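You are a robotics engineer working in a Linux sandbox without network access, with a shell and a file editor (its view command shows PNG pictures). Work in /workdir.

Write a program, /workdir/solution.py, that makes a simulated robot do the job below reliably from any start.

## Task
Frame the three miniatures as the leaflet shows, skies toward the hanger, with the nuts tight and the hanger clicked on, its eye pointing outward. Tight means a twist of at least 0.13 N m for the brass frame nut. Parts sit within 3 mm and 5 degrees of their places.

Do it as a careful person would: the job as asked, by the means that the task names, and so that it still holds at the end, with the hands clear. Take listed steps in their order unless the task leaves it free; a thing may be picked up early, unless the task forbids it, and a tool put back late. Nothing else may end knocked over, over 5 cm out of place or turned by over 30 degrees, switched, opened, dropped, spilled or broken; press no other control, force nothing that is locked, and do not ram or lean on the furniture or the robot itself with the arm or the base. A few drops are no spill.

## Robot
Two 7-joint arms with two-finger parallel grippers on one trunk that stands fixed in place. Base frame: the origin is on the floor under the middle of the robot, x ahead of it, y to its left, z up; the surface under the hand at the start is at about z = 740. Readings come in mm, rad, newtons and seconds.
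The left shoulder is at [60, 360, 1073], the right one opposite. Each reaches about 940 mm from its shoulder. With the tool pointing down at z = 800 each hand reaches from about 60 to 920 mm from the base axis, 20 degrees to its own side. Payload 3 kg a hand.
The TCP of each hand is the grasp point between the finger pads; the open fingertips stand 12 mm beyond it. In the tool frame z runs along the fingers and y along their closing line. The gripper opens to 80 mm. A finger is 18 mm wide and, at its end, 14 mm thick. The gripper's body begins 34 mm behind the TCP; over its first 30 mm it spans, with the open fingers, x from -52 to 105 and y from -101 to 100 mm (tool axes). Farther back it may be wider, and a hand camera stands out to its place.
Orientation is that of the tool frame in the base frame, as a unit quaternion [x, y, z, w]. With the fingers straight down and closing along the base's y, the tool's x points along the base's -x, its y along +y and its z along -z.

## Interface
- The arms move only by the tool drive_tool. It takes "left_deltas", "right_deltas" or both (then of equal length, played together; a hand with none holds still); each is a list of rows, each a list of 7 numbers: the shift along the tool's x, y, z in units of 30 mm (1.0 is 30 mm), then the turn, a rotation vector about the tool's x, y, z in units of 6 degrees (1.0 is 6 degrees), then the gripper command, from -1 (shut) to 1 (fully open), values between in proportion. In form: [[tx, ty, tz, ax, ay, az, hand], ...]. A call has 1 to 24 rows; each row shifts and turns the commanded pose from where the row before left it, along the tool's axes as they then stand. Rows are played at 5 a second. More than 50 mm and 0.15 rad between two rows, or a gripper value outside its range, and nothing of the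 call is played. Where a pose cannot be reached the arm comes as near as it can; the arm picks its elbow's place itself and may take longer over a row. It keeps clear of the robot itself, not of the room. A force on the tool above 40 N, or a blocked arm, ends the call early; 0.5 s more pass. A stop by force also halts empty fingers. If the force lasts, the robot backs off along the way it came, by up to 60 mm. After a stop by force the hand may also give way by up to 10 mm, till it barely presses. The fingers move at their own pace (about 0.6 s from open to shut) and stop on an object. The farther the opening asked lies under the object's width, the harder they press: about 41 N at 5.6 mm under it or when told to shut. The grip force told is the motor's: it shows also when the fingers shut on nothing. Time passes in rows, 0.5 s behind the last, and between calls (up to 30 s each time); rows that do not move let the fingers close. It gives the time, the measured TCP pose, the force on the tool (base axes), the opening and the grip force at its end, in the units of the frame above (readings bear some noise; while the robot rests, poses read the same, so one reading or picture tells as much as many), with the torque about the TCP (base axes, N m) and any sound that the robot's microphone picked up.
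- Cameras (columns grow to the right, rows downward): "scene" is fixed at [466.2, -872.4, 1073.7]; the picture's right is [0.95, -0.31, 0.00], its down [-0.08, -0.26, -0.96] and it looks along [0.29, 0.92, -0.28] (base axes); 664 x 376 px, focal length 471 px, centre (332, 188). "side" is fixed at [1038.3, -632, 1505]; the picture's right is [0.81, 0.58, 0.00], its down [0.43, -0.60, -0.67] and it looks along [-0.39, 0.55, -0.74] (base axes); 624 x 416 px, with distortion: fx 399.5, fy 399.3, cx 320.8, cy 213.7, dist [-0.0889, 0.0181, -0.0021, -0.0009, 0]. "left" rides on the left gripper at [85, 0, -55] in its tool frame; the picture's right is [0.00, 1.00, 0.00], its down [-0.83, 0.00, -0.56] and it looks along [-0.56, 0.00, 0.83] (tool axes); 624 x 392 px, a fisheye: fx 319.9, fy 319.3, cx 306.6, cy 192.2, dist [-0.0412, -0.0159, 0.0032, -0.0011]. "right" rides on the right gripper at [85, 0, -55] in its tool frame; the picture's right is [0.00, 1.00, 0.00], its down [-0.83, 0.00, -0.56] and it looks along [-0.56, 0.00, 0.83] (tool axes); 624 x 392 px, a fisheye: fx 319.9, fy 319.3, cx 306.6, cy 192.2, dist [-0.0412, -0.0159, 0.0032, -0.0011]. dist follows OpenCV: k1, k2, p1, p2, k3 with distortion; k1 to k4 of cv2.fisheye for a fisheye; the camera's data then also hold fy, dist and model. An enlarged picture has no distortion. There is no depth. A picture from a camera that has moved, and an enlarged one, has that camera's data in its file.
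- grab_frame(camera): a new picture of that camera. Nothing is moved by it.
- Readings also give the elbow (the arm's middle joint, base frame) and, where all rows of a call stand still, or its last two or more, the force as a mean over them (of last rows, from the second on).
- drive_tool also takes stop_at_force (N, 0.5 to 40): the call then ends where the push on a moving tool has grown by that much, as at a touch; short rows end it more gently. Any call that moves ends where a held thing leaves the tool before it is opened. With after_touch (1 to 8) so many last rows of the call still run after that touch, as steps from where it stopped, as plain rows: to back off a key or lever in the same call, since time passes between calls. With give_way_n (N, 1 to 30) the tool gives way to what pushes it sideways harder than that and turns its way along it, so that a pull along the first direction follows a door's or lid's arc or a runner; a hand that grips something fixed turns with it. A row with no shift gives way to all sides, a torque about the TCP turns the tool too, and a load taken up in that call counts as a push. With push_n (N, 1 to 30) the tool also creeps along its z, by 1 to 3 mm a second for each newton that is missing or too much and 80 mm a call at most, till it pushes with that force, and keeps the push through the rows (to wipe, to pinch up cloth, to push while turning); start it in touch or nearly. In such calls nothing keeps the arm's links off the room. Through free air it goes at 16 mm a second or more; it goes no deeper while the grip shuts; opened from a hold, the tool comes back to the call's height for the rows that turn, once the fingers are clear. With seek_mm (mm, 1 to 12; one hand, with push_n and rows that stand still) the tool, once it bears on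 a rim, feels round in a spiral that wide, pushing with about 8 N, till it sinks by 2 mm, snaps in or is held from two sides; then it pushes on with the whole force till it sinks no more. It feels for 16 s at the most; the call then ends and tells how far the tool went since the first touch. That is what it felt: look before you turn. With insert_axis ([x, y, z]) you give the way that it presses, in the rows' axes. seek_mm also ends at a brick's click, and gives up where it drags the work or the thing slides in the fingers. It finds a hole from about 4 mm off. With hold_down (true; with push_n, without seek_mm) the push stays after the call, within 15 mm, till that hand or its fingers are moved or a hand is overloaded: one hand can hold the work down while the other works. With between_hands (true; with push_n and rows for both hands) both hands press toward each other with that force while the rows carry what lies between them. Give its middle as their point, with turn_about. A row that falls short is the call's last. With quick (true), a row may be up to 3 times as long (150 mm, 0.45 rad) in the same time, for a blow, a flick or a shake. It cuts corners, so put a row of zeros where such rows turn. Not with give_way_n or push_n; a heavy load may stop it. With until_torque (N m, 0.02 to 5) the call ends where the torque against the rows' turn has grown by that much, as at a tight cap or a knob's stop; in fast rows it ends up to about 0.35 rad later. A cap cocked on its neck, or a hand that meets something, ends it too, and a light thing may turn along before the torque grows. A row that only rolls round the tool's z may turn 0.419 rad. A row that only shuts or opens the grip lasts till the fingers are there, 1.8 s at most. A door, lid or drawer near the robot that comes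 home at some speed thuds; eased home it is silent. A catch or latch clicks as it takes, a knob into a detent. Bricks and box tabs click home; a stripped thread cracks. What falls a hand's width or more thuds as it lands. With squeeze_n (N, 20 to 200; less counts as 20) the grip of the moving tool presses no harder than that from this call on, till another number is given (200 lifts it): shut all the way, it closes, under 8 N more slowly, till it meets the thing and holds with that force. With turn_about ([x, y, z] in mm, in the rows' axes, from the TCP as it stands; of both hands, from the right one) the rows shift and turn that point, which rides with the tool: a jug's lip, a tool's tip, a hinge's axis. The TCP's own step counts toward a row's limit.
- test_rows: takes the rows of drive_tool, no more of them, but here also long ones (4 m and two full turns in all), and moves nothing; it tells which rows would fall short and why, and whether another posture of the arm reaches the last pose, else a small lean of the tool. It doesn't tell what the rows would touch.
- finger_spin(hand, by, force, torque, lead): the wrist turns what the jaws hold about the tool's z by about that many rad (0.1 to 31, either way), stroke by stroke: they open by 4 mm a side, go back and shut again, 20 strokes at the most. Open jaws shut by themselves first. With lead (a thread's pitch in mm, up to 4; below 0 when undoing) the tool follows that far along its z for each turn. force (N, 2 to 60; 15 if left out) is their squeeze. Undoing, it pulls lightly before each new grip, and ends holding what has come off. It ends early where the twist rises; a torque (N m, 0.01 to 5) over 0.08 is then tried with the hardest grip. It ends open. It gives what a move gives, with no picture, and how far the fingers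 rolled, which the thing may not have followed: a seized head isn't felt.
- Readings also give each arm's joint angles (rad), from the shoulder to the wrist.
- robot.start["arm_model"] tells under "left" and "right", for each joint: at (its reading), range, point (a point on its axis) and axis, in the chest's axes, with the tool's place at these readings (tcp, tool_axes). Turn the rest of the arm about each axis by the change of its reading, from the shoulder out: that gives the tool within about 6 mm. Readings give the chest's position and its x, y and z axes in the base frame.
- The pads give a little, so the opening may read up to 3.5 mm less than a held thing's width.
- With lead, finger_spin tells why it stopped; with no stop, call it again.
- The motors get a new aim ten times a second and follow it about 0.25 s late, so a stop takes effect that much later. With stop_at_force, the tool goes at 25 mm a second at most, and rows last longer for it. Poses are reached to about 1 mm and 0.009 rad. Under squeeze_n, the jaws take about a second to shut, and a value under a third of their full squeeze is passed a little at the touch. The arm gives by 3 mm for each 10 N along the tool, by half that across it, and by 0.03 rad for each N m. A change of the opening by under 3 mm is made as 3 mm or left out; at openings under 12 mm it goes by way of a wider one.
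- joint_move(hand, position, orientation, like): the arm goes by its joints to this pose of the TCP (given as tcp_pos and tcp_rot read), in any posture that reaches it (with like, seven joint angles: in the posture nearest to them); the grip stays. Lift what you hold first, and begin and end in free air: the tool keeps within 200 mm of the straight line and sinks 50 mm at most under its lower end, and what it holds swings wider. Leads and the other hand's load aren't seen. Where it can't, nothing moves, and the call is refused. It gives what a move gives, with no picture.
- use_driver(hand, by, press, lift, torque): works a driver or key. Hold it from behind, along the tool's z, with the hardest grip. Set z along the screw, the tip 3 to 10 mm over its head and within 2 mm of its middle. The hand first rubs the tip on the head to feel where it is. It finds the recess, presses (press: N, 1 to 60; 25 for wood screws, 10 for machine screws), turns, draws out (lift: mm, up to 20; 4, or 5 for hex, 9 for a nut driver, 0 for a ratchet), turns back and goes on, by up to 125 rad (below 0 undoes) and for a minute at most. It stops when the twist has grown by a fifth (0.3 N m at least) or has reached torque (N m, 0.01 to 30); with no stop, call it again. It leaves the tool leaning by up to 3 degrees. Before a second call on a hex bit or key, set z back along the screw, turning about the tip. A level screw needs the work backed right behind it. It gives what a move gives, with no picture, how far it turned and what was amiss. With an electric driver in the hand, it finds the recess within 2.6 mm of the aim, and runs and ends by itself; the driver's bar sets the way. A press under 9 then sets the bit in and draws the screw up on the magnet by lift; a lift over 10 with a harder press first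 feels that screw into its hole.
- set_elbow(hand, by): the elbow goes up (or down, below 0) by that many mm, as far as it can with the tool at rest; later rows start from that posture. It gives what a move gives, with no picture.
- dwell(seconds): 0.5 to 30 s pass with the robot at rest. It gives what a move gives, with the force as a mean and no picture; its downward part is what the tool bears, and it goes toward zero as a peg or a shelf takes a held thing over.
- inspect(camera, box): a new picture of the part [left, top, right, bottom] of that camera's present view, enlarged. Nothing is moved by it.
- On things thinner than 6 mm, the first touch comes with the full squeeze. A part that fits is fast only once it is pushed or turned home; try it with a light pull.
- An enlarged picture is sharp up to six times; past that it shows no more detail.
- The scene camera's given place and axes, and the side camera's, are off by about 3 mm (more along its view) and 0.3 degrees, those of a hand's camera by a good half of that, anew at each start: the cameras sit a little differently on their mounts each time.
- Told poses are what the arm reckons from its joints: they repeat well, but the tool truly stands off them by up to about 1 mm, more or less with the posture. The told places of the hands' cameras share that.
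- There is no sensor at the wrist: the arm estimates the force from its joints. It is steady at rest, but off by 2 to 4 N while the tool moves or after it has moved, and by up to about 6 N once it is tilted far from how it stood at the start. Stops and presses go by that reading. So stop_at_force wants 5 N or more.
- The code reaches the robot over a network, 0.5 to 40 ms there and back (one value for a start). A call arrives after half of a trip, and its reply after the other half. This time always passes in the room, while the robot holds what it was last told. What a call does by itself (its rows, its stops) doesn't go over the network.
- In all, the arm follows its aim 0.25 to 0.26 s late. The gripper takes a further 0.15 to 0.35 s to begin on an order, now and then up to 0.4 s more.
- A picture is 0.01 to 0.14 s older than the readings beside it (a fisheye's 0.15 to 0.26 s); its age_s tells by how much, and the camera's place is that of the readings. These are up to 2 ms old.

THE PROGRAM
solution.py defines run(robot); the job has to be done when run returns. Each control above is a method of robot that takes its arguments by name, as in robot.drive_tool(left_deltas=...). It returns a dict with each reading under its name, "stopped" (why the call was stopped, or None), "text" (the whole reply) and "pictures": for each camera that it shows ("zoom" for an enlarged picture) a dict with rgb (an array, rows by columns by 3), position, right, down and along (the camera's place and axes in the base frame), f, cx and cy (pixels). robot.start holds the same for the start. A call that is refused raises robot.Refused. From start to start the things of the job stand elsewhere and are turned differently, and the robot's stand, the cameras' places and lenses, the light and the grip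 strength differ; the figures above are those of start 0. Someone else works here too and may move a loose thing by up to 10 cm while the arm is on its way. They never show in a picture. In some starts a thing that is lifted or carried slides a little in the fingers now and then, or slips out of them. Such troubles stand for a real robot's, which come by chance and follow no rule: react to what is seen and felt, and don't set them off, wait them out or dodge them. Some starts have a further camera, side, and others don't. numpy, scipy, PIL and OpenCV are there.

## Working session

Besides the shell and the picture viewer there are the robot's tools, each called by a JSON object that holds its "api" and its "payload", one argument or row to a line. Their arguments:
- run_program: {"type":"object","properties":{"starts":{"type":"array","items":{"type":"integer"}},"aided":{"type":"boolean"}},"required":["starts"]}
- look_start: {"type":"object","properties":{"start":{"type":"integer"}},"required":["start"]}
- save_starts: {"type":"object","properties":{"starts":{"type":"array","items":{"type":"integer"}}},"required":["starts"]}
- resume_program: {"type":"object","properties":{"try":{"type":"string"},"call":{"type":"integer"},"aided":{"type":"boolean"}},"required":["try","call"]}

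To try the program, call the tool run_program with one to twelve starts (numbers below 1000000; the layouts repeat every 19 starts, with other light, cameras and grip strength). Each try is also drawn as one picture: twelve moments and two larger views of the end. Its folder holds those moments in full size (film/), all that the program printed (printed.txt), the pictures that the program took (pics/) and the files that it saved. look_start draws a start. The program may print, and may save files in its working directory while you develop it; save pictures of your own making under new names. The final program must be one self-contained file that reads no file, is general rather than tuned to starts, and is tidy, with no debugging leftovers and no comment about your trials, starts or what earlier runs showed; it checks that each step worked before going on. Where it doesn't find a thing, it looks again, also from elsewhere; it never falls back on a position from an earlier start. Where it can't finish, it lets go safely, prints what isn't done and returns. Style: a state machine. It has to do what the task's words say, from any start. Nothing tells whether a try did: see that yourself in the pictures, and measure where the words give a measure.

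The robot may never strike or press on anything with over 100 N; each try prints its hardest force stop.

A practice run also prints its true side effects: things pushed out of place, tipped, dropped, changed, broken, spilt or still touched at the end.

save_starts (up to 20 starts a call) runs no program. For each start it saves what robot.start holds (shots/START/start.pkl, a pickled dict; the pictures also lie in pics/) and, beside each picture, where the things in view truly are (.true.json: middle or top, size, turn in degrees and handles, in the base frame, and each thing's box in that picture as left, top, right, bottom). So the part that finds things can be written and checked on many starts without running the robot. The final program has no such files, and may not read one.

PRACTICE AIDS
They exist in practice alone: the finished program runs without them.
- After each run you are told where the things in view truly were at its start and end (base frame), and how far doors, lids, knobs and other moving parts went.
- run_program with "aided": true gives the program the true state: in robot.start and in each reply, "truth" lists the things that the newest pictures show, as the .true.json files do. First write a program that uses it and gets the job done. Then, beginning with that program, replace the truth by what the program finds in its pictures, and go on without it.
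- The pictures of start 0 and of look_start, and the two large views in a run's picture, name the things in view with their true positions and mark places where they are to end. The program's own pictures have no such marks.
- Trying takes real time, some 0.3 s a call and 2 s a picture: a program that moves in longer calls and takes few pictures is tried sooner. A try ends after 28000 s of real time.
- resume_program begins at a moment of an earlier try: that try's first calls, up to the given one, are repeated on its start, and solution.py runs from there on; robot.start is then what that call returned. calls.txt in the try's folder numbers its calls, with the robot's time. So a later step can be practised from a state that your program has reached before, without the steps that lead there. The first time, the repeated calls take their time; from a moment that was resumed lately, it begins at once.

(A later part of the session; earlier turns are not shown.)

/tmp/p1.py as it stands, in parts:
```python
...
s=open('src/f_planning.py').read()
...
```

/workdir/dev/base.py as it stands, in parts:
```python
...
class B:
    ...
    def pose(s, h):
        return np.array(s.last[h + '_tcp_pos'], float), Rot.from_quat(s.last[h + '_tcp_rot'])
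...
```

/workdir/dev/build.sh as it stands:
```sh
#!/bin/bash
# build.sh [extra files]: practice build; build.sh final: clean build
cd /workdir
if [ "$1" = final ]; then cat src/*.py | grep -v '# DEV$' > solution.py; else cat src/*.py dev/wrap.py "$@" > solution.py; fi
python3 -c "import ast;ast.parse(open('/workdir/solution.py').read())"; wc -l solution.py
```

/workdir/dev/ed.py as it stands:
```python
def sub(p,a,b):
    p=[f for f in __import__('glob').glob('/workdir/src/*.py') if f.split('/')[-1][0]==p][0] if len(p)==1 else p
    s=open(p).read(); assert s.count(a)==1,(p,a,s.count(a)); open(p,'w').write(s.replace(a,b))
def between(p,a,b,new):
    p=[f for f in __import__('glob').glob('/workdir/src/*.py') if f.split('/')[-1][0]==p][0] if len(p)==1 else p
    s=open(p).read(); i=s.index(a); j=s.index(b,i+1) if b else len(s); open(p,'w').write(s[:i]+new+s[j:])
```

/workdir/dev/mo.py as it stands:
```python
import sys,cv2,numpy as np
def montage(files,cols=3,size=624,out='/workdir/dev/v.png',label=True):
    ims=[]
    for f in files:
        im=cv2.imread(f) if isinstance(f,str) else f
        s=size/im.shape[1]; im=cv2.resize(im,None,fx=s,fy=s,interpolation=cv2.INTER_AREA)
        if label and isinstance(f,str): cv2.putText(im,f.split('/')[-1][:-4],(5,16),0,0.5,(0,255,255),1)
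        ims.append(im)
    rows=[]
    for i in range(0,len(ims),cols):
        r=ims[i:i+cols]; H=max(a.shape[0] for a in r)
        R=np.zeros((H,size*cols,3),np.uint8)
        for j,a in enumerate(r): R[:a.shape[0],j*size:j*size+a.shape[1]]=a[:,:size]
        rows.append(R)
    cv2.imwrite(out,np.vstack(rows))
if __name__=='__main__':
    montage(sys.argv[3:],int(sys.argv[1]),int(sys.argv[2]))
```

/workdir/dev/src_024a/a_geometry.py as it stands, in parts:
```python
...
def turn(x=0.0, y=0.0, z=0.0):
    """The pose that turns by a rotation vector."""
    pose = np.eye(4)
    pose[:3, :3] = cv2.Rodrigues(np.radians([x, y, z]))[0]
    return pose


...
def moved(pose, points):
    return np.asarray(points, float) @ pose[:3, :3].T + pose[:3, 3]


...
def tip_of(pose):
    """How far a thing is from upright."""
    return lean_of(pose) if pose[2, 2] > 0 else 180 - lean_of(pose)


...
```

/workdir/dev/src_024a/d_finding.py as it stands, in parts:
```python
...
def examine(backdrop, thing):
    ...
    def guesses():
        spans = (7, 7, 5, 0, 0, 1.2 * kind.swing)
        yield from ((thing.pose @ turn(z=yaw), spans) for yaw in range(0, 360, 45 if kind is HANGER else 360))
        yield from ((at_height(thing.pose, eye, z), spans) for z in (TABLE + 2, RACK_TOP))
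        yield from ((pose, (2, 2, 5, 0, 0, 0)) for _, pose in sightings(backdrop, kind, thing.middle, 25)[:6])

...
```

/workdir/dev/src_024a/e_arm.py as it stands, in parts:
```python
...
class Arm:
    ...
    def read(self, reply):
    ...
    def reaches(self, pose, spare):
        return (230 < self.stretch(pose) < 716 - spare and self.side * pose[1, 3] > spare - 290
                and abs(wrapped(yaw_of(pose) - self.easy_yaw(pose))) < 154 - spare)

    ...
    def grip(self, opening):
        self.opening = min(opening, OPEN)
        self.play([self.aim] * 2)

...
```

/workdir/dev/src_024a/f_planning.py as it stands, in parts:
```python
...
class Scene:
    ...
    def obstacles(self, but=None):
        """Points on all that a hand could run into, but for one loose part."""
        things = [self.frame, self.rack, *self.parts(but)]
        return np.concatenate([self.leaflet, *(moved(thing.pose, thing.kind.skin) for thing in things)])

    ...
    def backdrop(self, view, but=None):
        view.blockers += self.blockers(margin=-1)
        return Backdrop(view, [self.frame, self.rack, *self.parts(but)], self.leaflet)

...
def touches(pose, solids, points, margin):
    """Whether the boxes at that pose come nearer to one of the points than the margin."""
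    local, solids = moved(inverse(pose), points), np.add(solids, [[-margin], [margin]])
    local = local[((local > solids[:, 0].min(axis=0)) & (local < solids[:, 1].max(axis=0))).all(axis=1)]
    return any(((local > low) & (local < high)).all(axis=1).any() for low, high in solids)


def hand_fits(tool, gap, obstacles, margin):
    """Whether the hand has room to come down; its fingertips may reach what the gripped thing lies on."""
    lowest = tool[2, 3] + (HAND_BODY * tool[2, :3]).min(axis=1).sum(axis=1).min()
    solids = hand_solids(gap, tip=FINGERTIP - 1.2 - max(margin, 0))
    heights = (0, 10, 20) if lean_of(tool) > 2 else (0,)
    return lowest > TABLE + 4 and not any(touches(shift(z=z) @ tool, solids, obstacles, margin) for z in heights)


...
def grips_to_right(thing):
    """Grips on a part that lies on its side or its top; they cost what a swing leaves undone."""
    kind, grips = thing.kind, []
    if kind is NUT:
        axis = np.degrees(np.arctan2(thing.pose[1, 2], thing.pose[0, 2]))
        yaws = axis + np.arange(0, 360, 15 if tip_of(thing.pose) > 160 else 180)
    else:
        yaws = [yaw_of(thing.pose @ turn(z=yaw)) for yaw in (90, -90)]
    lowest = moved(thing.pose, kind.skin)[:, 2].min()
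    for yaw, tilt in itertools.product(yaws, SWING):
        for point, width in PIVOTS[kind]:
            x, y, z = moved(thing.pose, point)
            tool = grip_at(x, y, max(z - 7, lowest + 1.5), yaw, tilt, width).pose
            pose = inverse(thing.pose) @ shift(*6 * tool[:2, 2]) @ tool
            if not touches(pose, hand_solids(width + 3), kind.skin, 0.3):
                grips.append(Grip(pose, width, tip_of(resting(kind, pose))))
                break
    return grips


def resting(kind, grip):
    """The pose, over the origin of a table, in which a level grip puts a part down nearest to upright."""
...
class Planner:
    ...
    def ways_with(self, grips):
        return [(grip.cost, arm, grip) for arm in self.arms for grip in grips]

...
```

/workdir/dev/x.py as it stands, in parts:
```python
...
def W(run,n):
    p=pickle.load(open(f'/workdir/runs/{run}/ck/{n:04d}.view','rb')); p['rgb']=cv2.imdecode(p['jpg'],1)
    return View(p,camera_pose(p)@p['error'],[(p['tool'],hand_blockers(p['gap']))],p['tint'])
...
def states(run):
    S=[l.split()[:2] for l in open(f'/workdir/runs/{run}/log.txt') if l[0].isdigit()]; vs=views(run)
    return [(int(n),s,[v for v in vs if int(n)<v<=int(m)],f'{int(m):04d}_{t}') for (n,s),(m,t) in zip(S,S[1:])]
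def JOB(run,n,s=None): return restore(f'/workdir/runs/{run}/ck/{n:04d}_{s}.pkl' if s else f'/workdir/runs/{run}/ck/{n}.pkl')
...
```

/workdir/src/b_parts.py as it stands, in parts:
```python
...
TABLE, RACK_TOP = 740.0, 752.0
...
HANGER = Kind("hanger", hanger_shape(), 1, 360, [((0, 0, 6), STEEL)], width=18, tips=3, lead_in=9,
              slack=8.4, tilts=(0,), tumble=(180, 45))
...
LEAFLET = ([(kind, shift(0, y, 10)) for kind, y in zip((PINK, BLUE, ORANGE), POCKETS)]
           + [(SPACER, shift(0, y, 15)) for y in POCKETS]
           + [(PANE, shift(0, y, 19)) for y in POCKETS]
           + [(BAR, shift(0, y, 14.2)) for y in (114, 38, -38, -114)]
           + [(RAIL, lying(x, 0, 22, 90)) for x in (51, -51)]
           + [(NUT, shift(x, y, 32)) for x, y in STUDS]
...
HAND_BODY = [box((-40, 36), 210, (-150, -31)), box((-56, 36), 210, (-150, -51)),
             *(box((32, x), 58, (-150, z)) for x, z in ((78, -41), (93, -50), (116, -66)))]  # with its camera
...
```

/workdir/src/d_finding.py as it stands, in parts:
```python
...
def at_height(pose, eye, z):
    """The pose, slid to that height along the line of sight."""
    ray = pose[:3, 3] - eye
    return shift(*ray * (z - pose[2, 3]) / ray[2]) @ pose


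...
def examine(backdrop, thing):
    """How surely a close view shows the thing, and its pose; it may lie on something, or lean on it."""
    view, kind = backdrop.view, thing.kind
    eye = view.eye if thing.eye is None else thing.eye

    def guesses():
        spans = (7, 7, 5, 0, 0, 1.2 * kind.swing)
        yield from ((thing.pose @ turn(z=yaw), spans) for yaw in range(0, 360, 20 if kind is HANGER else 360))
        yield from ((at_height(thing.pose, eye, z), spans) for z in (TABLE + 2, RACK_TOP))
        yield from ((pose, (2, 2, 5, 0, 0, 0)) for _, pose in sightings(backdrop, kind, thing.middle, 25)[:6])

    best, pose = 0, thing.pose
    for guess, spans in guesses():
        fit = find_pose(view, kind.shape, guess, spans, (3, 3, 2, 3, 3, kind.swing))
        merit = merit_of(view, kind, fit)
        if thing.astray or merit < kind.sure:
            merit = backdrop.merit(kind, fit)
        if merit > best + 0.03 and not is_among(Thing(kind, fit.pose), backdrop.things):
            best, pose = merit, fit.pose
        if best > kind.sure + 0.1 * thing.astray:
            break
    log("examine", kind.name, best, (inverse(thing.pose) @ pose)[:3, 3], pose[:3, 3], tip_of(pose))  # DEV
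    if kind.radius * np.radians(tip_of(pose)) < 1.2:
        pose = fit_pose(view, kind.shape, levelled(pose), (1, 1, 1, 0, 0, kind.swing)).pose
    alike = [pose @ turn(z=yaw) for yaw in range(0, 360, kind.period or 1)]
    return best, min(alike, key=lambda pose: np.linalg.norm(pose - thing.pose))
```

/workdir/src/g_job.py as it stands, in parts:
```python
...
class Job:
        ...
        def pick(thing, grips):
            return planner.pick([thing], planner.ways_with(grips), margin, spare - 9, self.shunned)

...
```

View /workdir/dev/v.png

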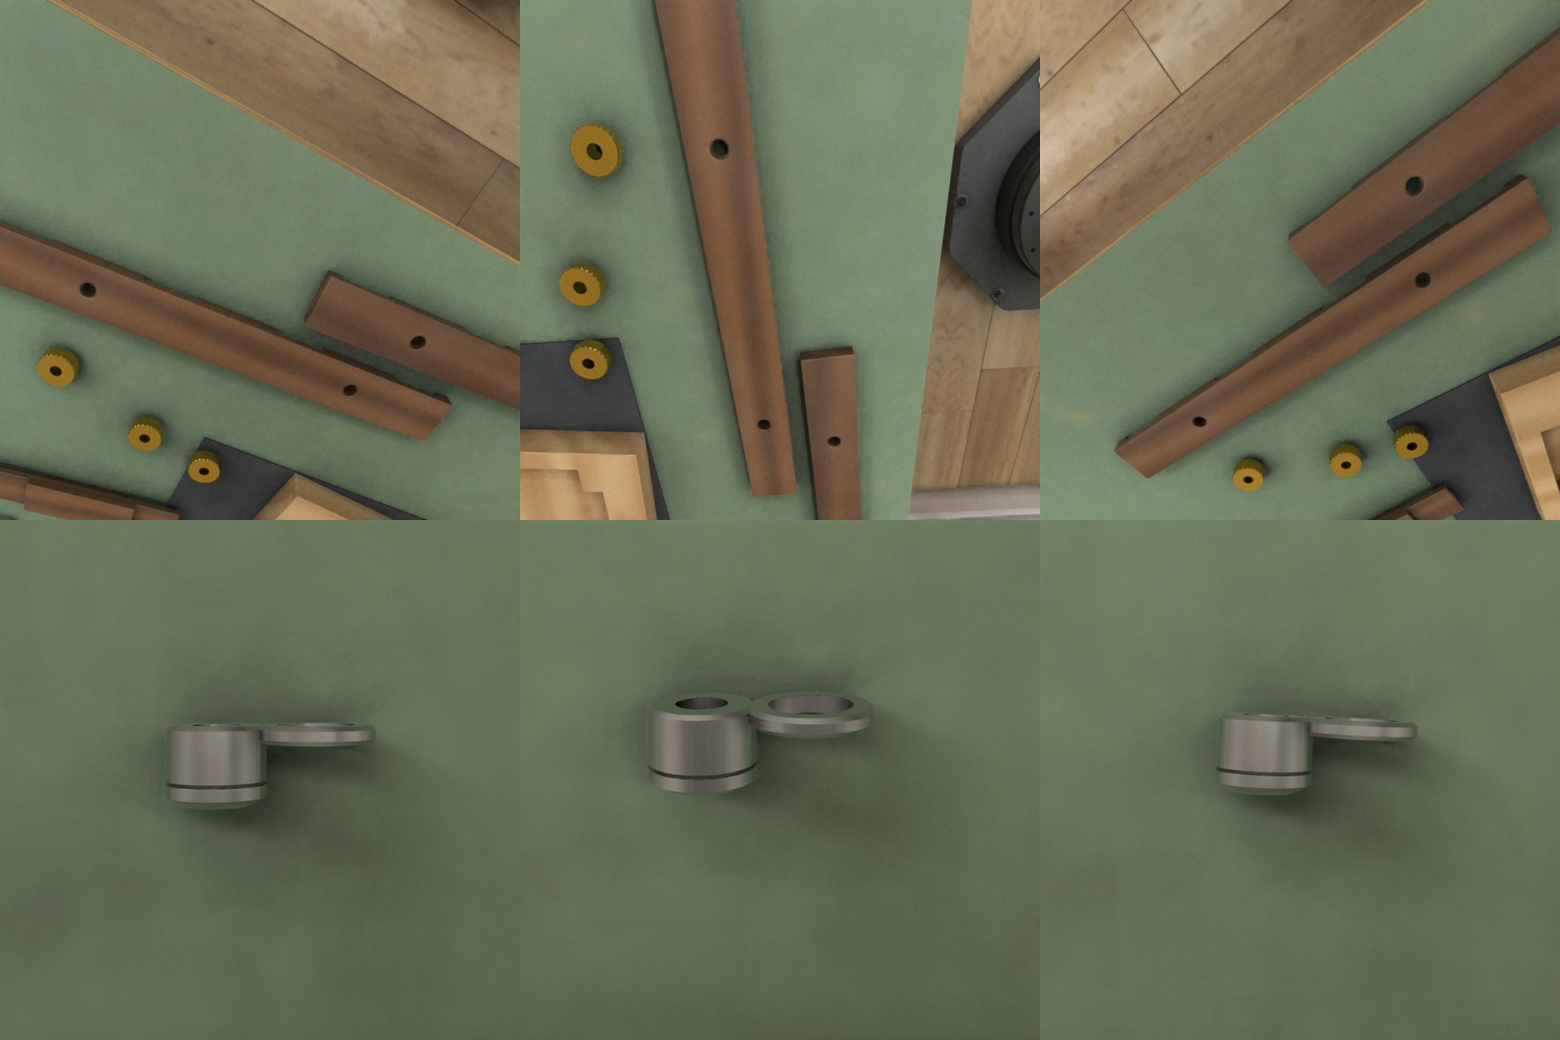

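```bash
cd /workdir && cat > /tmp/h7.py <<'EOF'
exec(open('dev/x.py').read())
cases=[('024_start1',68),('024_start1',70),('024_start10',52),('024_start10',54),('024_start10',83),('024_start13',62),('023_start13',121)]
for r,n in cases:
    j=JOB(r,n,'plan'); j.scene.loose=[t for t in j.scene.loose if t.kind is HANGER]; j.scene.seated=LEAFLET[:-1]
    t=j.scene.loose[0]; ob=j.scene.obstacles(but=t)
    print(r,n,t.pose[:3,3],round(tip_of(t.pose)))
    out=[]
    for g in sorted(grips_to_right(t),key=lambda g:g.cost):
        tool=t.pose@g.pose
        low=tool[2, 3] + (HAND_BODY * tool[2, :3]).min(axis=1).sum(axis=1).min()
        out.append(f"{g.cost:.0f}/{np.degrees(np.arcsin(tool[2,0])):.0f}:"+''.join(a.name[0] for a in j.arms if a.reaches(tool,9))+('F' if hand_fits(tool,40,ob,.8) else f'x{low:.0f}')+('c' if touches(tool,HAND_BODY,j.scene.clutter,3) else ''))
    print('   ',' '.join(out))
    p=j.planner.pick([t],j.planner.ways_with(grips_to_right(t)),.8,9,j.shunned)
    if p: R=resting(HANGER,p.grip.pose); print('    pick',p.arm.name,round(p.grip.cost),'rest',R[:3,3],round(tip_of(R)),'tool',(R@p.grip.pose)[2], 'low',(R@p.grip.pose)[2,3]+(HAND_BODY * (R@p.grip.pose)[2, :3]).min(axis=1).sum(axis=1).min())
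EOF
OMP_NUM_THREADS=1 python3 -W ignore /tmp/h7.py
```

```text
024_start1 68 [ 473.77 -188.21  751.96] 98
    17/48:rF 17/-33:rF 33/32:rF 34/-16:lrF 49/16:lrF 50/-0:lrF 65/-0:lrF 66/16:lrF 81/-16:lrF 82/32:lrF 98/-33:lrF 98/48:lrF
    pick right 17 rest [0.   0.   4.08] 17 tool [ 0.74  0.   -0.67 12.46] low 3.4757860561228906
024_start1 70 [ 472.97 -187.58  749.33] 91
    10/48:rF 10/-33:rF 26/32:rF 27/-16:lrF 42/16:lrF 43/-0:lrF 58/-0:lrF 59/16:lrF 74/-16:lrF 75/32:lrF 91/-33:lrF 91/48:lrF
    pick right 10 rest [0.   0.   3.75] 10 tool [ 0.74 -0.   -0.67 12.46] low 3.4757860561228906
024_start10 52 [ 570.48 -117.91  751.74] 99
    18/48:rFc 18/-33:rF 34/32:rF 35/-16:lrF 50/16:lrF 51/-0:lrF 66/-0:lrF 67/16:lrF 82/-16:lrF 83/32:lrF 99/48:lrFc 99/-33:lrF
    pick right 18 rest [0.  0.  4.1] 18 tool [ 0.74 -0.   -0.67 12.46] low 3.475786056122889
024_start10 54 [ 570.21 -113.13  745.8 ] 92
    11/48:rFc 11/-33:rF 27/32:rF 28/-16:lrF 43/16:lrF 44/-0:lrF 59/-0:lrF 60/16:lrF 75/-16:lrF 76/32:lrF 92/-33:lrFc 92/48:lrFc
    pick right 11 rest [0.   0.   3.76] 11 tool [ 0.74  0.   -0.67 12.46] low 3.4757860561228906
024_start10 83 [ 516.72 -118.07  753.66] 115
    34/-33:lrFc 34/48:lrFc 50/32:lrF 51/-16:lrF 66/16:lrF 67/-0:lrF 82/-0:lrF 83/16:lrF 98/-16:lrF 99/32:lrF 115/48:rF 115/-33:lrF
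    pick right 50 rest [0.   0.   7.03] 50 tool [-0.54  0.   -0.84 15.39] low 6.66725865742308
024_start13 62 [ 396.38 -395.94  748.9 ] 91
    10/48:rFc 10/-33:rF 26/32:rF 27/-16:rF 42/16:rF 43/-0:rF 58/-0:rF 59/16:rF 74/-16:rF 75/32:rF 91/48:rFc 91/-33:rFc
    pick right 10 rest [0.   0.   3.84] 10 tool [ 0.74  0.   -0.67 12.46] low 3.4757860561228906
023_start13 121 [474.2  -90.21 753.65] 115
    34/-33:lF 34/48:rF 50/32:rF 51/-16:lF 66/16:rF 67/-0:lF 82/-0:rF 83/16:lF 98/-16:rF 99/32:lF 115/-33:rF 115/48:lF
    pick left 34 rest [0.  0.  5.2] 34 tool [ 0.74  0.   -0.67 12.91] low 3.926336022208151
```

```bash
cd /workdir && cat > /tmp/e4.py <<'EOF'
exec(open('dev/ed.py').read())
sub('d','20 if kind is HANGER else 360','45 if kind is HANGER else 360')
sub('f','return lowest > TABLE + 4 and','return lowest > TABLE + 3 and')
sub('d','''    alike = [pose @ turn''','''    elif tip_of(pose) > 45:  # its distance then shows poorly, but it can't be under the table
        pose = at_height(pose, view.eye, pose[2, 3] + max(0, TABLE - moved(pose, kind.skin)[:, 2].min()))
    alike = [pose @ turn''')
EOF
python3 /tmp/e4.py; cat > /tmp/h3.py <<'EOF'
exec(open('dev/x.py').read())
C=[('023_start13',n) for n in (38,52,121,134,208)]+[('024_start13',n) for n in (40,42,44,46,62,66)]+[('024_start10',n) for n in (52,83)]+[('024_start3',53)]
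for r,n in C[int(sys.argv[1])::2]:
    v=W(r,[s for s in states(r) if s[0]==n and s[1]=='look'][0][2][-1])
    j0=JOB(r,n,'look'); t=j0.pick.thing; t0=time.time()
    m,p=examine(j0.scene.backdrop(v,but=t),t)
    print('   ',r,n,'from',t.pose[2],'->',round(m,2),p[:3,3],p[2,:3],round(time.time()-t0))
EOF
(OMP_NUM_THREADS=1 python3 -W ignore /tmp/h3.py 0 > /tmp/o0 2>&1 & OMP_NUM_THREADS=1 python3 -W ignore /tmp/h3.py 1 >/tmp/o1 2>&1; wait); grep -hv ^examine /tmp/o0 /tmp/o1 | sort; grep -E '^(5[0-6]) ' runs/024_start13/log_calls.txt | cut -c1-150; grep -E '^(6[0-9]) ' runs/024_start5/log_calls.txt | cut -c1-170
```

```text
    023_start13 121 from [ -0.    -0.9   -0.43 753.65] -> 0.87 [474.37 -95.45 749.  ] [ 0.09 -1.    0.  ] 17
    023_start13 134 from [  0.07  -1.    -0.02 749.17] -> 0.69 [475.21 -94.39 749.18] [ 0.06 -1.   -0.02] 19
    023_start13 208 from [  0.08  -1.    -0.01 748.79] -> 0.73 [ 496.37 -108.47  749.28] [ 0.09 -1.    0.  ] 19
    023_start13 38 from [  0.43  -0.9   -0.   748.66] -> 0.63 [697.69 -46.13 749.06] [ 0.24 -0.97 -0.01] 19
    023_start13 52 from [  0.05  -1.     0.   747.86] -> 0.77 [698.62 -45.03 749.19] [ 0.06 -1.   -0.02] 17
    024_start10 52 from [  0.    -0.99  -0.15 751.74] -> 0.81 [ 568.42 -114.84  749.33] [ 0.13 -0.99 -0.03] 17
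    024_start10 83 from [ -0.     0.91  -0.42 753.66] -> 0.77 [ 520.09 -122.63  749.36] [ 0.54  0.84 -0.03] 18
    024_start13 40 from [  0.06   1.    -0.01 749.93] -> 0.76 [ 414.76 -391.52  752.21] [-0.15  0.99  0.06] 19
    024_start13 42 from [ -0.15   0.99   0.06 746.97] -> 0.75 [ 414.19 -392.06  749.24] [ 0.05  1.   -0.02] 18
    024_start13 44 from [  0.05   1.    -0.02 748.26] -> 0.76 [ 414.85 -392.    748.97] [0.66 0.75 0.05] 19
    024_start13 46 from [  0.66   0.75   0.05 746.59] -> 0.74 [ 414.84 -392.04  748.96] [0.61 0.79 0.04] 17
    024_start13 62 from [  0.07   1.    -0.01 748.9 ] -> 0.62 [ 395.89 -396.69  748.99] [0.65 0.76 0.01] 18
    024_start13 66 from [  0.07   1.    -0.01 749.38] -> 0.64 [ 395.35 -396.74  749.  ] [0.09 1.   0.  ] 18
    024_start3 53 from [ -0.     0.99  -0.16 751.34] -> 0.68 [560.65 -76.43 748.98] [0.09 1.   0.02] 19
50 drive_tool right [422.7, -381.9, 784.5] [-0.4, 1.6, 2.9] [-0.15, -0.12, 0.28] 39.9 q [23, 31, -20] 
51 drive_tool right [422.2, -382.1, 758.1] [-0.6, -1.3, 2.1] [0.09, -0.05, 0.05] 39.9 q [22, 35, -19] 
52 drive_tool right [422.2, -382.2, 758.1] [-0.6, -1.1, 2.2] [0.09, -0.06, 0.06] 0.0 q [22, 35, -19] 
53 drive_tool right [422.2, -382.1, 758.1] [-0.5, -1.3, 2.1] [0.1, -0.04, 0.05] 39.9 q [22, 35, -19] 
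54 drive_tool right [422.6, -382.2, 757.2] [-0.9, 0.5, 3.5] [0.01, -0.21, 0.19] 39.9 q [22, 35, -19] stopped in row 2 (right hand): the force on the t
55 drive_tool right [422.6, -382.2, 757.2] [-0.6, 0.4, 2.8] [0.0, -0.17, 0.18] 0.0 q [22, 35, -19] 
56 drive_tool right [422.6, -382.2, 757.2] [-0.5, 0.5, 2.9] [-0.02, -0.16, 0.18] 6.1 q [22, 35, -19] 
60 drive_tool right [508.2, -399.0, 810.1] [-3.0, -0.5, 1.2] [-0.06, -0.35, 0.01] 30.3 q [28, 18, -29] 
61 drive_tool right [509.4, -399.5, 781.0] [1.8, 1.2, -2.1] [-0.22, 0.3, 0.05] 30.3 q [24, 23, -23] 
62 drive_tool right [509.0, -399.9, 756.1] [-1.7, -1.1, 0.9] [-0.02, -0.13, -0.06] 30.3 q [20, 27, -18] 
63 drive_tool right [509.2, -399.6, 755.1] [-1.6, -0.4, 0.7] [-0.11, -0.13, -0.08] 30.3 q [19, 27, -18] 
64 drive_tool right [509.2, -399.6, 755.1] [-1.6, -0.4, 0.6] [-0.11, -0.14, -0.08] 0.0 q [19, 27, -18] 
65 drive_tool right [509.2, -399.6, 755.1] [-1.7, -0.4, 0.6] [-0.09, -0.13, -0.09] 30.0 q [19, 27, -18] 
66 drive_tool right [509.1, -399.9, 752.5] [0.2, -0.7, -0.5] [0.03, 0.06, -0.04] 30.0 q [19, 28, -18] 
67 drive_tool right [509.1, -399.9, 752.6] [0.3, -0.7, -0.5] [0.04, 0.07, -0.06] 0.0 q [19, 28, -18] 
68 drive_tool right [509.1, -399.9, 752.6] [0.2, -0.6, -0.5] [0.02, 0.04, -0.04] 6.0 q [19, 28, -18] 
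69 drive_tool right [508.7, -399.4, 783.0] [-1.4, -2.0, -0.9] [0.06, -0.13, -0.07] 6.0 q [23, 23, -23] 
```

```bash
cd /workdir && cat > /tmp/e5.py <<'EOF'
exec(open('dev/ed.py').read())
sub('d','''        spans = (7, 7, 5, 0, 0, 1.2 * kind.swing)
        yield from ((thing.pose @ turn(z=yaw), spans) for yaw in range(0, 360, 45 if kind is HANGER else 360))
''','''        spans = (7, 7, 5, 0, 0, 1.2 * kind.swing)
        yaws = range(0, 360, 45) if kind is HANGER and tip_of(thing.pose) < 45 else [0]
        yield from ((thing.pose @ turn(z=yaw), spans) for yaw in yaws)
''')
EOF
python3 /tmp/e5.py
(OMP_NUM_THREADS=1 python3 -W ignore /tmp/h3.py 0 > /tmp/o0 2>&1 & OMP_NUM_THREADS=1 python3 -W ignore /tmp/h3.py 1 >/tmp/o1 2>&1; wait); grep -hv ^examine /tmp/o0 /tmp/o1 | sort
```

```text
    023_start13 121 from [ -0.    -0.9   -0.43 753.65] -> 0.87 [474.37 -95.45 749.  ] [ 0.09 -1.    0.  ] 10
    023_start13 134 from [  0.07  -1.    -0.02 749.17] -> 0.69 [475.21 -94.39 749.18] [ 0.06 -1.   -0.02] 11
    023_start13 208 from [  0.08  -1.    -0.01 748.79] -> 0.73 [ 496.37 -108.47  749.28] [ 0.09 -1.    0.  ] 14
    023_start13 38 from [  0.43  -0.9   -0.   748.66] -> 0.63 [697.69 -46.13 749.06] [ 0.24 -0.97 -0.01] 14
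    023_start13 52 from [  0.05  -1.     0.   747.86] -> 0.77 [698.62 -45.03 749.19] [ 0.06 -1.   -0.02] 11
    024_start10 52 from [  0.    -0.99  -0.15 751.74] -> 0.81 [ 568.42 -114.84  749.33] [ 0.13 -0.99 -0.03] 13
    024_start10 83 from [ -0.     0.91  -0.42 753.66] -> 0.77 [ 520.09 -122.63  749.36] [ 0.54  0.84 -0.03] 14
    024_start13 40 from [  0.06   1.    -0.01 749.93] -> 0.76 [ 414.76 -391.52  752.21] [-0.15  0.99  0.06] 15
    024_start13 42 from [ -0.15   0.99   0.06 746.97] -> 0.75 [ 414.19 -392.06  749.24] [ 0.05  1.   -0.02] 10
    024_start13 44 from [  0.05   1.    -0.02 748.26] -> 0.76 [ 414.85 -392.    748.97] [0.66 0.75 0.05] 12
    024_start13 46 from [  0.66   0.75   0.05 746.59] -> 0.74 [ 414.84 -392.04  748.96] [0.61 0.79 0.04] 12
    024_start13 62 from [  0.07   1.    -0.01 748.9 ] -> 0.63 [ 395.79 -396.73  748.99] [0.09 1.   0.01] 12
    024_start13 66 from [  0.07   1.    -0.01 749.38] -> 0.64 [ 395.35 -396.74  749.  ] [0.09 1.   0.  ] 14
    024_start3 53 from [ -0.     0.99  -0.16 751.34] -> 0.68 [560.65 -76.43 748.98] [0.09 1.   0.02] 12
```

```bash
cd /workdir && cat > /tmp/e6.py <<'EOF'
exec(open('dev/ed.py').read())
sub('f','''            x, y, z = moved(thing.pose, point)
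''','''            (x, y, _), (_, _, z) = moved(thing.pose, [point, (0, 0, point[2])])
''')
EOF
python3 /tmp/e6.py; sed -i 's/> 1500/> 1100/' dev/e16.py; dev/build.sh dev/e16.py
```

```text
2176 solution.py
```

{"api": "run_program", "payload": {
  "starts": [1,5,10,13],
  "aided": true
}}

```text
start 1: the program ran to its end; ended at 290 s after 98 calls; force stops 0; side effects: none; picture: runs/025_start1/film.png
truly, at the start (base frame, mm): frame back middle [617.0, 174.0, 763.0], turned 107.0 degrees; pink dawn miniature middle [515.0, 460.0, 754.0], turned -90.0 degrees; cream spacer middle [400.0, 560.0, 754.0], turned -91.0 degrees; clear pane middle [628.0, 540.0, 753.0], turned -92.0 degrees; blue noon miniature middle [516.0, 384.0, 754.0], turned -95.0 degrees; cream spacer middle [403.0, 460.0, 754.0], turned -90.0 degrees; clear pane middle [627.0, 460.0, 753.0], turned -90.0 degrees; orange dusk miniature middle [515.0, 549.0, 754.0], turned -93.0 degrees; cream spacer middle [406.0, 370.0, 754.0], turned -90.0 degrees; clear pane middle [628.0, 374.0, 753.0], turned -94.0 degrees; short frame bar middle [534.0, -52.0, 748.0], turned -97.0 degrees; short frame bar middle [576.0, -131.0, 748.0], turned 108.0 degrees; short frame bar middle [595.0, -211.0, 748.0], turned 83.0 degrees; short frame bar middle [407.0, -328.0, 748.0], turned -98.0 degrees; long frame rail middle [367.0, 65.0, 745.0], turned -79.0 degrees; long frame rail middle [451.0, 140.0, 745.0], turned -90.0 degrees
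truly, at the end (base frame, mm): frame back middle [617.0, 174.0, 763.0], turned 107.0 degrees; pink dawn miniature middle [515.0, 460.0, 754.0], turned -90.0 degrees; cream spacer middle [400.0, 560.0, 754.0], turned -91.0 degrees; clear pane middle [628.0, 540.0, 753.0], turned -92.0 degrees; blue noon miniature middle [516.0, 384.0, 754.0], turned -95.0 degrees; cream spacer middle [403.0, 460.0, 754.0], turned -90.0 degrees; clear pane middle [627.0, 460.0, 753.0], turned -90.0 degrees; orange dusk miniature middle [515.0, 549.0, 754.0], turned -93.0 degrees; cream spacer middle [406.0, 370.0, 754.0], turned -90.0 degrees; clear pane middle [628.0, 374.0, 753.0], turned -94.0 degrees; short frame bar middle [534.0, -52.0, 748.0], turned -97.0 degrees; short frame bar middle [576.0, -131.0, 748.0], turned 108.0 degrees; short frame bar middle [595.0, -211.0, 748.0], turned 83.0 degrees; short frame bar middle [407.0, -328.0, 748.0], turned -98.0 degrees; long frame rail middle [367.0, 65.0, 745.0], turned -79.0 degrees; long frame rail middle [451.0, 140.0, 745.0], turned -90.0 degrees
Setback: the hanger was let fall.
The miniatures are framed, the nuts are tight and the hanger is on.

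start 5: the program ran to its end; ended at 460 s after 150 calls; force stops 0; side effects: none; picture: runs/025_start5/film.png
truly, at the start (base frame, mm): frame back middle [690.0, 100.0, 763.0], turned -90.0 degrees; pink dawn miniature middle [615.0, 410.0, 754.0], turned -90.0 degrees; cream spacer middle [504.0, 484.0, 754.0], turned -93.0 degrees; clear pane middle [727.0, 490.0, 753.0], turned -90.0 degrees; blue noon miniature middle [615.0, 322.0, 754.0], turned -90.0 degrees; cream spacer middle [503.0, 410.0, 754.0], turned -90.0 degrees; clear pane middle [727.0, 410.0, 753.0], turned -90.0 degrees; orange dusk miniature middle [615.0, 498.0, 754.0], turned -90.0 degrees; cream spacer middle [498.0, 331.0, 754.0], turned -91.0 degrees; clear pane middle [726.0, 322.0, 753.0], turned -90.0 degrees; short frame bar middle [704.0, -116.0, 748.0], turned -74.0 degrees; short frame bar middle [799.0, -239.0, 748.0], turned -97.0 degrees; short frame bar middle [580.0, -206.0, 748.0], turned 3.0 degrees; short frame bar middle [608.0, -350.0, 748.0], turned 75.0 degrees; long frame rail middle [487.0, 82.0, 745.0], turned -87.0 degrees; long frame rail middle [540.0, 95.0, 745.0], turned -90.0 degrees
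truly, at the end (base frame, mm): frame back middle [690.0, 100.0, 763.0], turned -90.0 degrees; pink dawn miniature middle [615.0, 410.0, 754.0], turned -90.0 degrees; cream spacer middle [504.0, 484.0, 754.0], turned -93.0 degrees; clear pane middle [727.0, 490.0, 753.0], turned -90.0 degrees; blue noon miniature middle [615.0, 322.0, 754.0], turned -90.0 degrees; cream spacer middle [503.0, 410.0, 754.0], turned -90.0 degrees; clear pane middle [727.0, 410.0, 753.0], turned -90.0 degrees; orange dusk miniature middle [615.0, 498.0, 754.0], turned -90.0 degrees; cream spacer middle [498.0, 331.0, 754.0], turned -91.0 degrees; clear pane middle [726.0, 322.0, 753.0], turned -90.0 degrees; short frame bar middle [704.0, -116.0, 748.0], turned -74.0 degrees; short frame bar middle [799.0, -239.0, 748.0], turned -97.0 degrees; short frame bar middle [580.0, -206.0, 748.0], turned 3.0 degrees; short frame bar middle [608.0, -350.0, 748.0], turned 75.0 degrees; long frame rail middle [487.0, 82.0, 745.0], turned -87.0 degrees; long frame rail middle [540.0, 95.0, 745.0], turned -90.0 degrees
Setback: the hanger was let fall.
Setback: the hanger was let fall.
Setback: the hanger was let fall.
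The miniatures are framed, the nuts are tight and the hanger is on.

start 10: the program ran to its end; ended at 345 s after 119 calls; force stops 0; side effects: none; picture: runs/025_start10/film.png
truly, at the start (base frame, mm): frame back middle [754.0, 68.0, 763.0], turned 102.0 degrees; pink dawn miniature middle [661.0, 357.0, 754.0], turned -88.0 degrees; cream spacer middle [557.0, 437.0, 754.0], turned -88.0 degrees; clear pane middle [776.0, 436.0, 753.0], turned -93.0 degrees; blue noon miniature middle [665.0, 275.0, 754.0], turned -84.0 degrees; cream spacer middle [553.0, 360.0, 754.0], turned -90.0 degrees; clear pane middle [777.0, 349.0, 753.0], turned -96.0 degrees; orange dusk miniature middle [665.0, 437.0, 754.0], turned -97.0 degrees; cream spacer middle [553.0, 272.0, 754.0], turned -90.0 degrees; clear pane middle [777.0, 272.0, 753.0], turned -90.0 degrees; short frame bar middle [787.0, -167.0, 748.0], turned 73.0 degrees; short frame bar middle [738.0, -234.0, 748.0], turned -87.0 degrees; short frame bar middle [759.0, -282.0, 748.0], turned -90.0 degrees; short frame bar middle [762.0, -395.0, 748.0], turned -147.0 degrees; long frame rail middle [528.0, 55.0, 745.0], turned -90.0 degrees; long frame rail middle [593.0, 54.0, 745.0], turned -91.0 degrees
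truly, at the end (base frame, mm): frame back middle [754.0, 68.0, 763.0], turned 102.0 degrees; pink dawn miniature middle [661.0, 357.0, 754.0], turned -88.0 degrees; cream spacer middle [557.0, 437.0, 754.0], turned -88.0 degrees; clear pane middle [776.0, 436.0, 753.0], turned -93.0 degrees; blue noon miniature middle [665.0, 275.0, 754.0], turned -84.0 degrees; cream spacer middle [553.0, 360.0, 754.0], turned -90.0 degrees; clear pane middle [777.0, 349.0, 753.0], turned -96.0 degrees; orange dusk miniature middle [665.0, 437.0, 754.0], turned -97.0 degrees; cream spacer middle [553.0, 272.0, 754.0], turned -90.0 degrees; clear pane middle [777.0, 272.0, 753.0], turned -90.0 degrees; short frame bar middle [787.0, -167.0, 748.0], turned 73.0 degrees; short frame bar middle [738.0, -234.0, 748.0], turned -87.0 degrees; short frame bar middle [759.0, -282.0, 748.0], turned -90.0 degrees; short frame bar middle [762.0, -395.0, 748.0], turned -147.0 degrees; long frame rail middle [527.0, 55.0, 745.0], turned -90.0 degrees; long frame rail middle [593.0, 54.0, 745.0], turned -91.0 degrees
Setback: the hanger was let fall.
The miniatures are framed, the nuts are tight and the hanger is on.

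start 13: the program ran to its end; ended at 473 s after 138 calls; force stops 0; side effects: none; picture: runs/025_start13/film.png
truly, at the start (base frame, mm): frame back middle [640.0, 200.0, 763.0], turned -90.0 degrees; pink dawn miniature middle [565.0, 510.0, 754.0], turned -90.0 degrees; cream spacer middle [453.0, 598.0, 754.0], turned -90.0 degrees; clear pane middle [677.0, 598.0, 753.0], turned -90.0 degrees; blue noon miniature middle [565.0, 422.0, 754.0], turned -90.0 degrees; cream spacer middle [455.0, 511.0, 754.0], turned -89.0 degrees; clear pane middle [677.0, 517.0, 753.0], turned -87.0 degrees; orange dusk miniature middle [565.0, 598.0, 754.0], turned -90.0 degrees; cream spacer middle [453.0, 422.0, 754.0], turned -90.0 degrees; clear pane middle [681.0, 443.0, 753.0], turned -91.0 degrees; short frame bar middle [479.0, -14.0, 748.0], turned 70.0 degrees; short frame bar middle [603.0, -77.0, 748.0], turned -90.0 degrees; short frame bar middle [619.0, -161.0, 748.0], turned -85.0 degrees; short frame bar middle [775.0, 38.0, 748.0], turned -12.0 degrees; long frame rail middle [413.0, 190.0, 745.0], turned -86.0 degrees; long frame rail middle [491.0, 220.0, 745.0], turned -93.0 degrees
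truly, at the end (base frame, mm): frame back middle [640.0, 200.0, 763.0], turned -90.0 degrees; pink dawn miniature middle [565.0, 510.0, 754.0], turned -90.0 degrees; cream spacer middle [453.0, 598.0, 754.0], turned -90.0 degrees; clear pane middle [677.0, 598.0, 753.0], turned -90.0 degrees; blue noon miniature middle [565.0, 422.0, 754.0], turned -90.0 degrees; cream spacer middle [455.0, 511.0, 754.0], turned -89.0 degrees; clear pane middle [677.0, 517.0, 753.0], turned -87.0 degrees; orange dusk miniature middle [565.0, 598.0, 754.0], turned -90.0 degrees; cream spacer middle [453.0, 422.0, 754.0], turned -90.0 degrees; clear pane middle [681.0, 443.0, 753.0], turned -91.0 degrees; short frame bar middle [479.0, -14.0, 748.0], turned 70.0 degrees; short frame bar middle [603.0, -77.0, 748.0], turned -90.0 degrees; short frame bar middle [619.0, -161.0, 748.0], turned -85.0 degrees; short frame bar middle [775.0, 38.0, 748.0], turned -12.0 degrees; long frame rail middle [413.0, 190.0, 745.0], turned -86.0 degrees; long frame rail middle [491.0, 220.0, 745.0], turned -93.0 degrees
Setback: the hanger was let fall.
Setback: the hanger was let fall.
Setback: the hanger is not where it was seen.
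The miniatures are framed, the nuts are tight and the hanger is on.
```

```bash
cd /workdir; for s in 1 5 10 13; do echo "== $s"; sed -n '/INJECT/,$p' runs/025_start$s/log.txt | awk '/INJECT/{printf "DROP "} /SETBACK/{printf "!"} /examine/{printf "ex%s/%d ",$3,$NF} /^   pick/{printf "pick%s ", ($NF=="None"?"":"SHOVE")} /^   set_down/{printf "set%s ",$(NF-1)} /^   check/{print} /^   press/{print}' | cut -c1-420; done; dev/build.sh final; python3 dev/unused.py; awk 'length>120' solution.py; grep -n -i "DEV\b\|log(\|truth\|checkpoint" solution.py; rm -rf dev/src_026; cp -r src dev/src_026; cp solution.py dev/solution_026.py; df -h /workdir | tail -1
```

```text
== 1
DROP !ex0.56/95 ex0.45/85 ex0.52/86 ex0.76/90 ex0.75/90 ex0.79/90 pick ex0.84/89 set48.0 pick ex0.83/0    check hanger 0.89 [-0.52 -0.6   1.34] [0.13 0.43 0.66] 0.19
   press [ 0.45 -0.22  0.81] [-2.8  0.1 19.6] heard: snap
   check hanger 0.86 [-0.67 -0.52  0.09] [-0.03  0.45  0.57] 0.19
== 5
DROP !ex0.91/0 pick ex0.89/0 DROP !ex0.83/9 pick ex0.94/0 pick ex0.91/0 DROP !ex0.76/179 ex0.78/179 pick ex0.79/177 set33.0 pick ex0.83/90 pick ex0.83/91 set33.0 pick ex0.92/0    check hanger 0.88 [0.44 0.18 1.17] [-0.12  0.09 -0.41] 0.36
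   press [0.79 0.05 1.26] [-3.1  1.7 21.8] heard: snap
   check hanger 0.9 [0.32 0.03 0.  ] [-0.17  0.09 -0.38] 0.38
== 10
DROP !ex0.79/154 pickSHOVE ex0.74/154 ex0.58/177 ex0.61/177 ex0.64/178 pick ex0.84/175 set33.0 pick ex0.89/89 pick ex0.84/89 set48.0 pick ex0.93/0    check hanger 0.94 [-0.62 -0.56  1.59] [0.04 0.14 0.02] 0.3
   press [-0.35 -0.44  1.77] [-3.5 -2.6 24.6] heard: snap
   check hanger 0.93 [-0.21 -0.23  0.27] [ 0.09  0.09 -0.22] 0.29
== 13
DROP !ex0.87/0 pick ex0.9/0 DROP !ex0.71/7 ex0.76/7 ex0.75/7 pick ex0.71/179 pick ex0.84/179 set48.0 pick ex0.54/77 !ex0.78/90 ex0.74/90 ex0.76/90 pick ex0.87/89 set48.0 pick ex0.82/0    check hanger 0.88 [0.09 0.6  0.79] [-0.12  0.36  0.04] 0.39
   press [ 0.33 -0.31  0.56] [-4.9  1.4 26.1] heard: snap
   check hanger 0.88 [ 0.25  0.15 -0.22] [-0.16  0.4   0.14] 0.39
2064 solution.py
attrs never read set()
undefined set()
383:    return np.log(rgb + 8.0) @ np.float32([[1, 0, 0], [-1, -1, 0.3], [0, 1, 0]])
/dev/vda        252G   12G   70G  15% /
```

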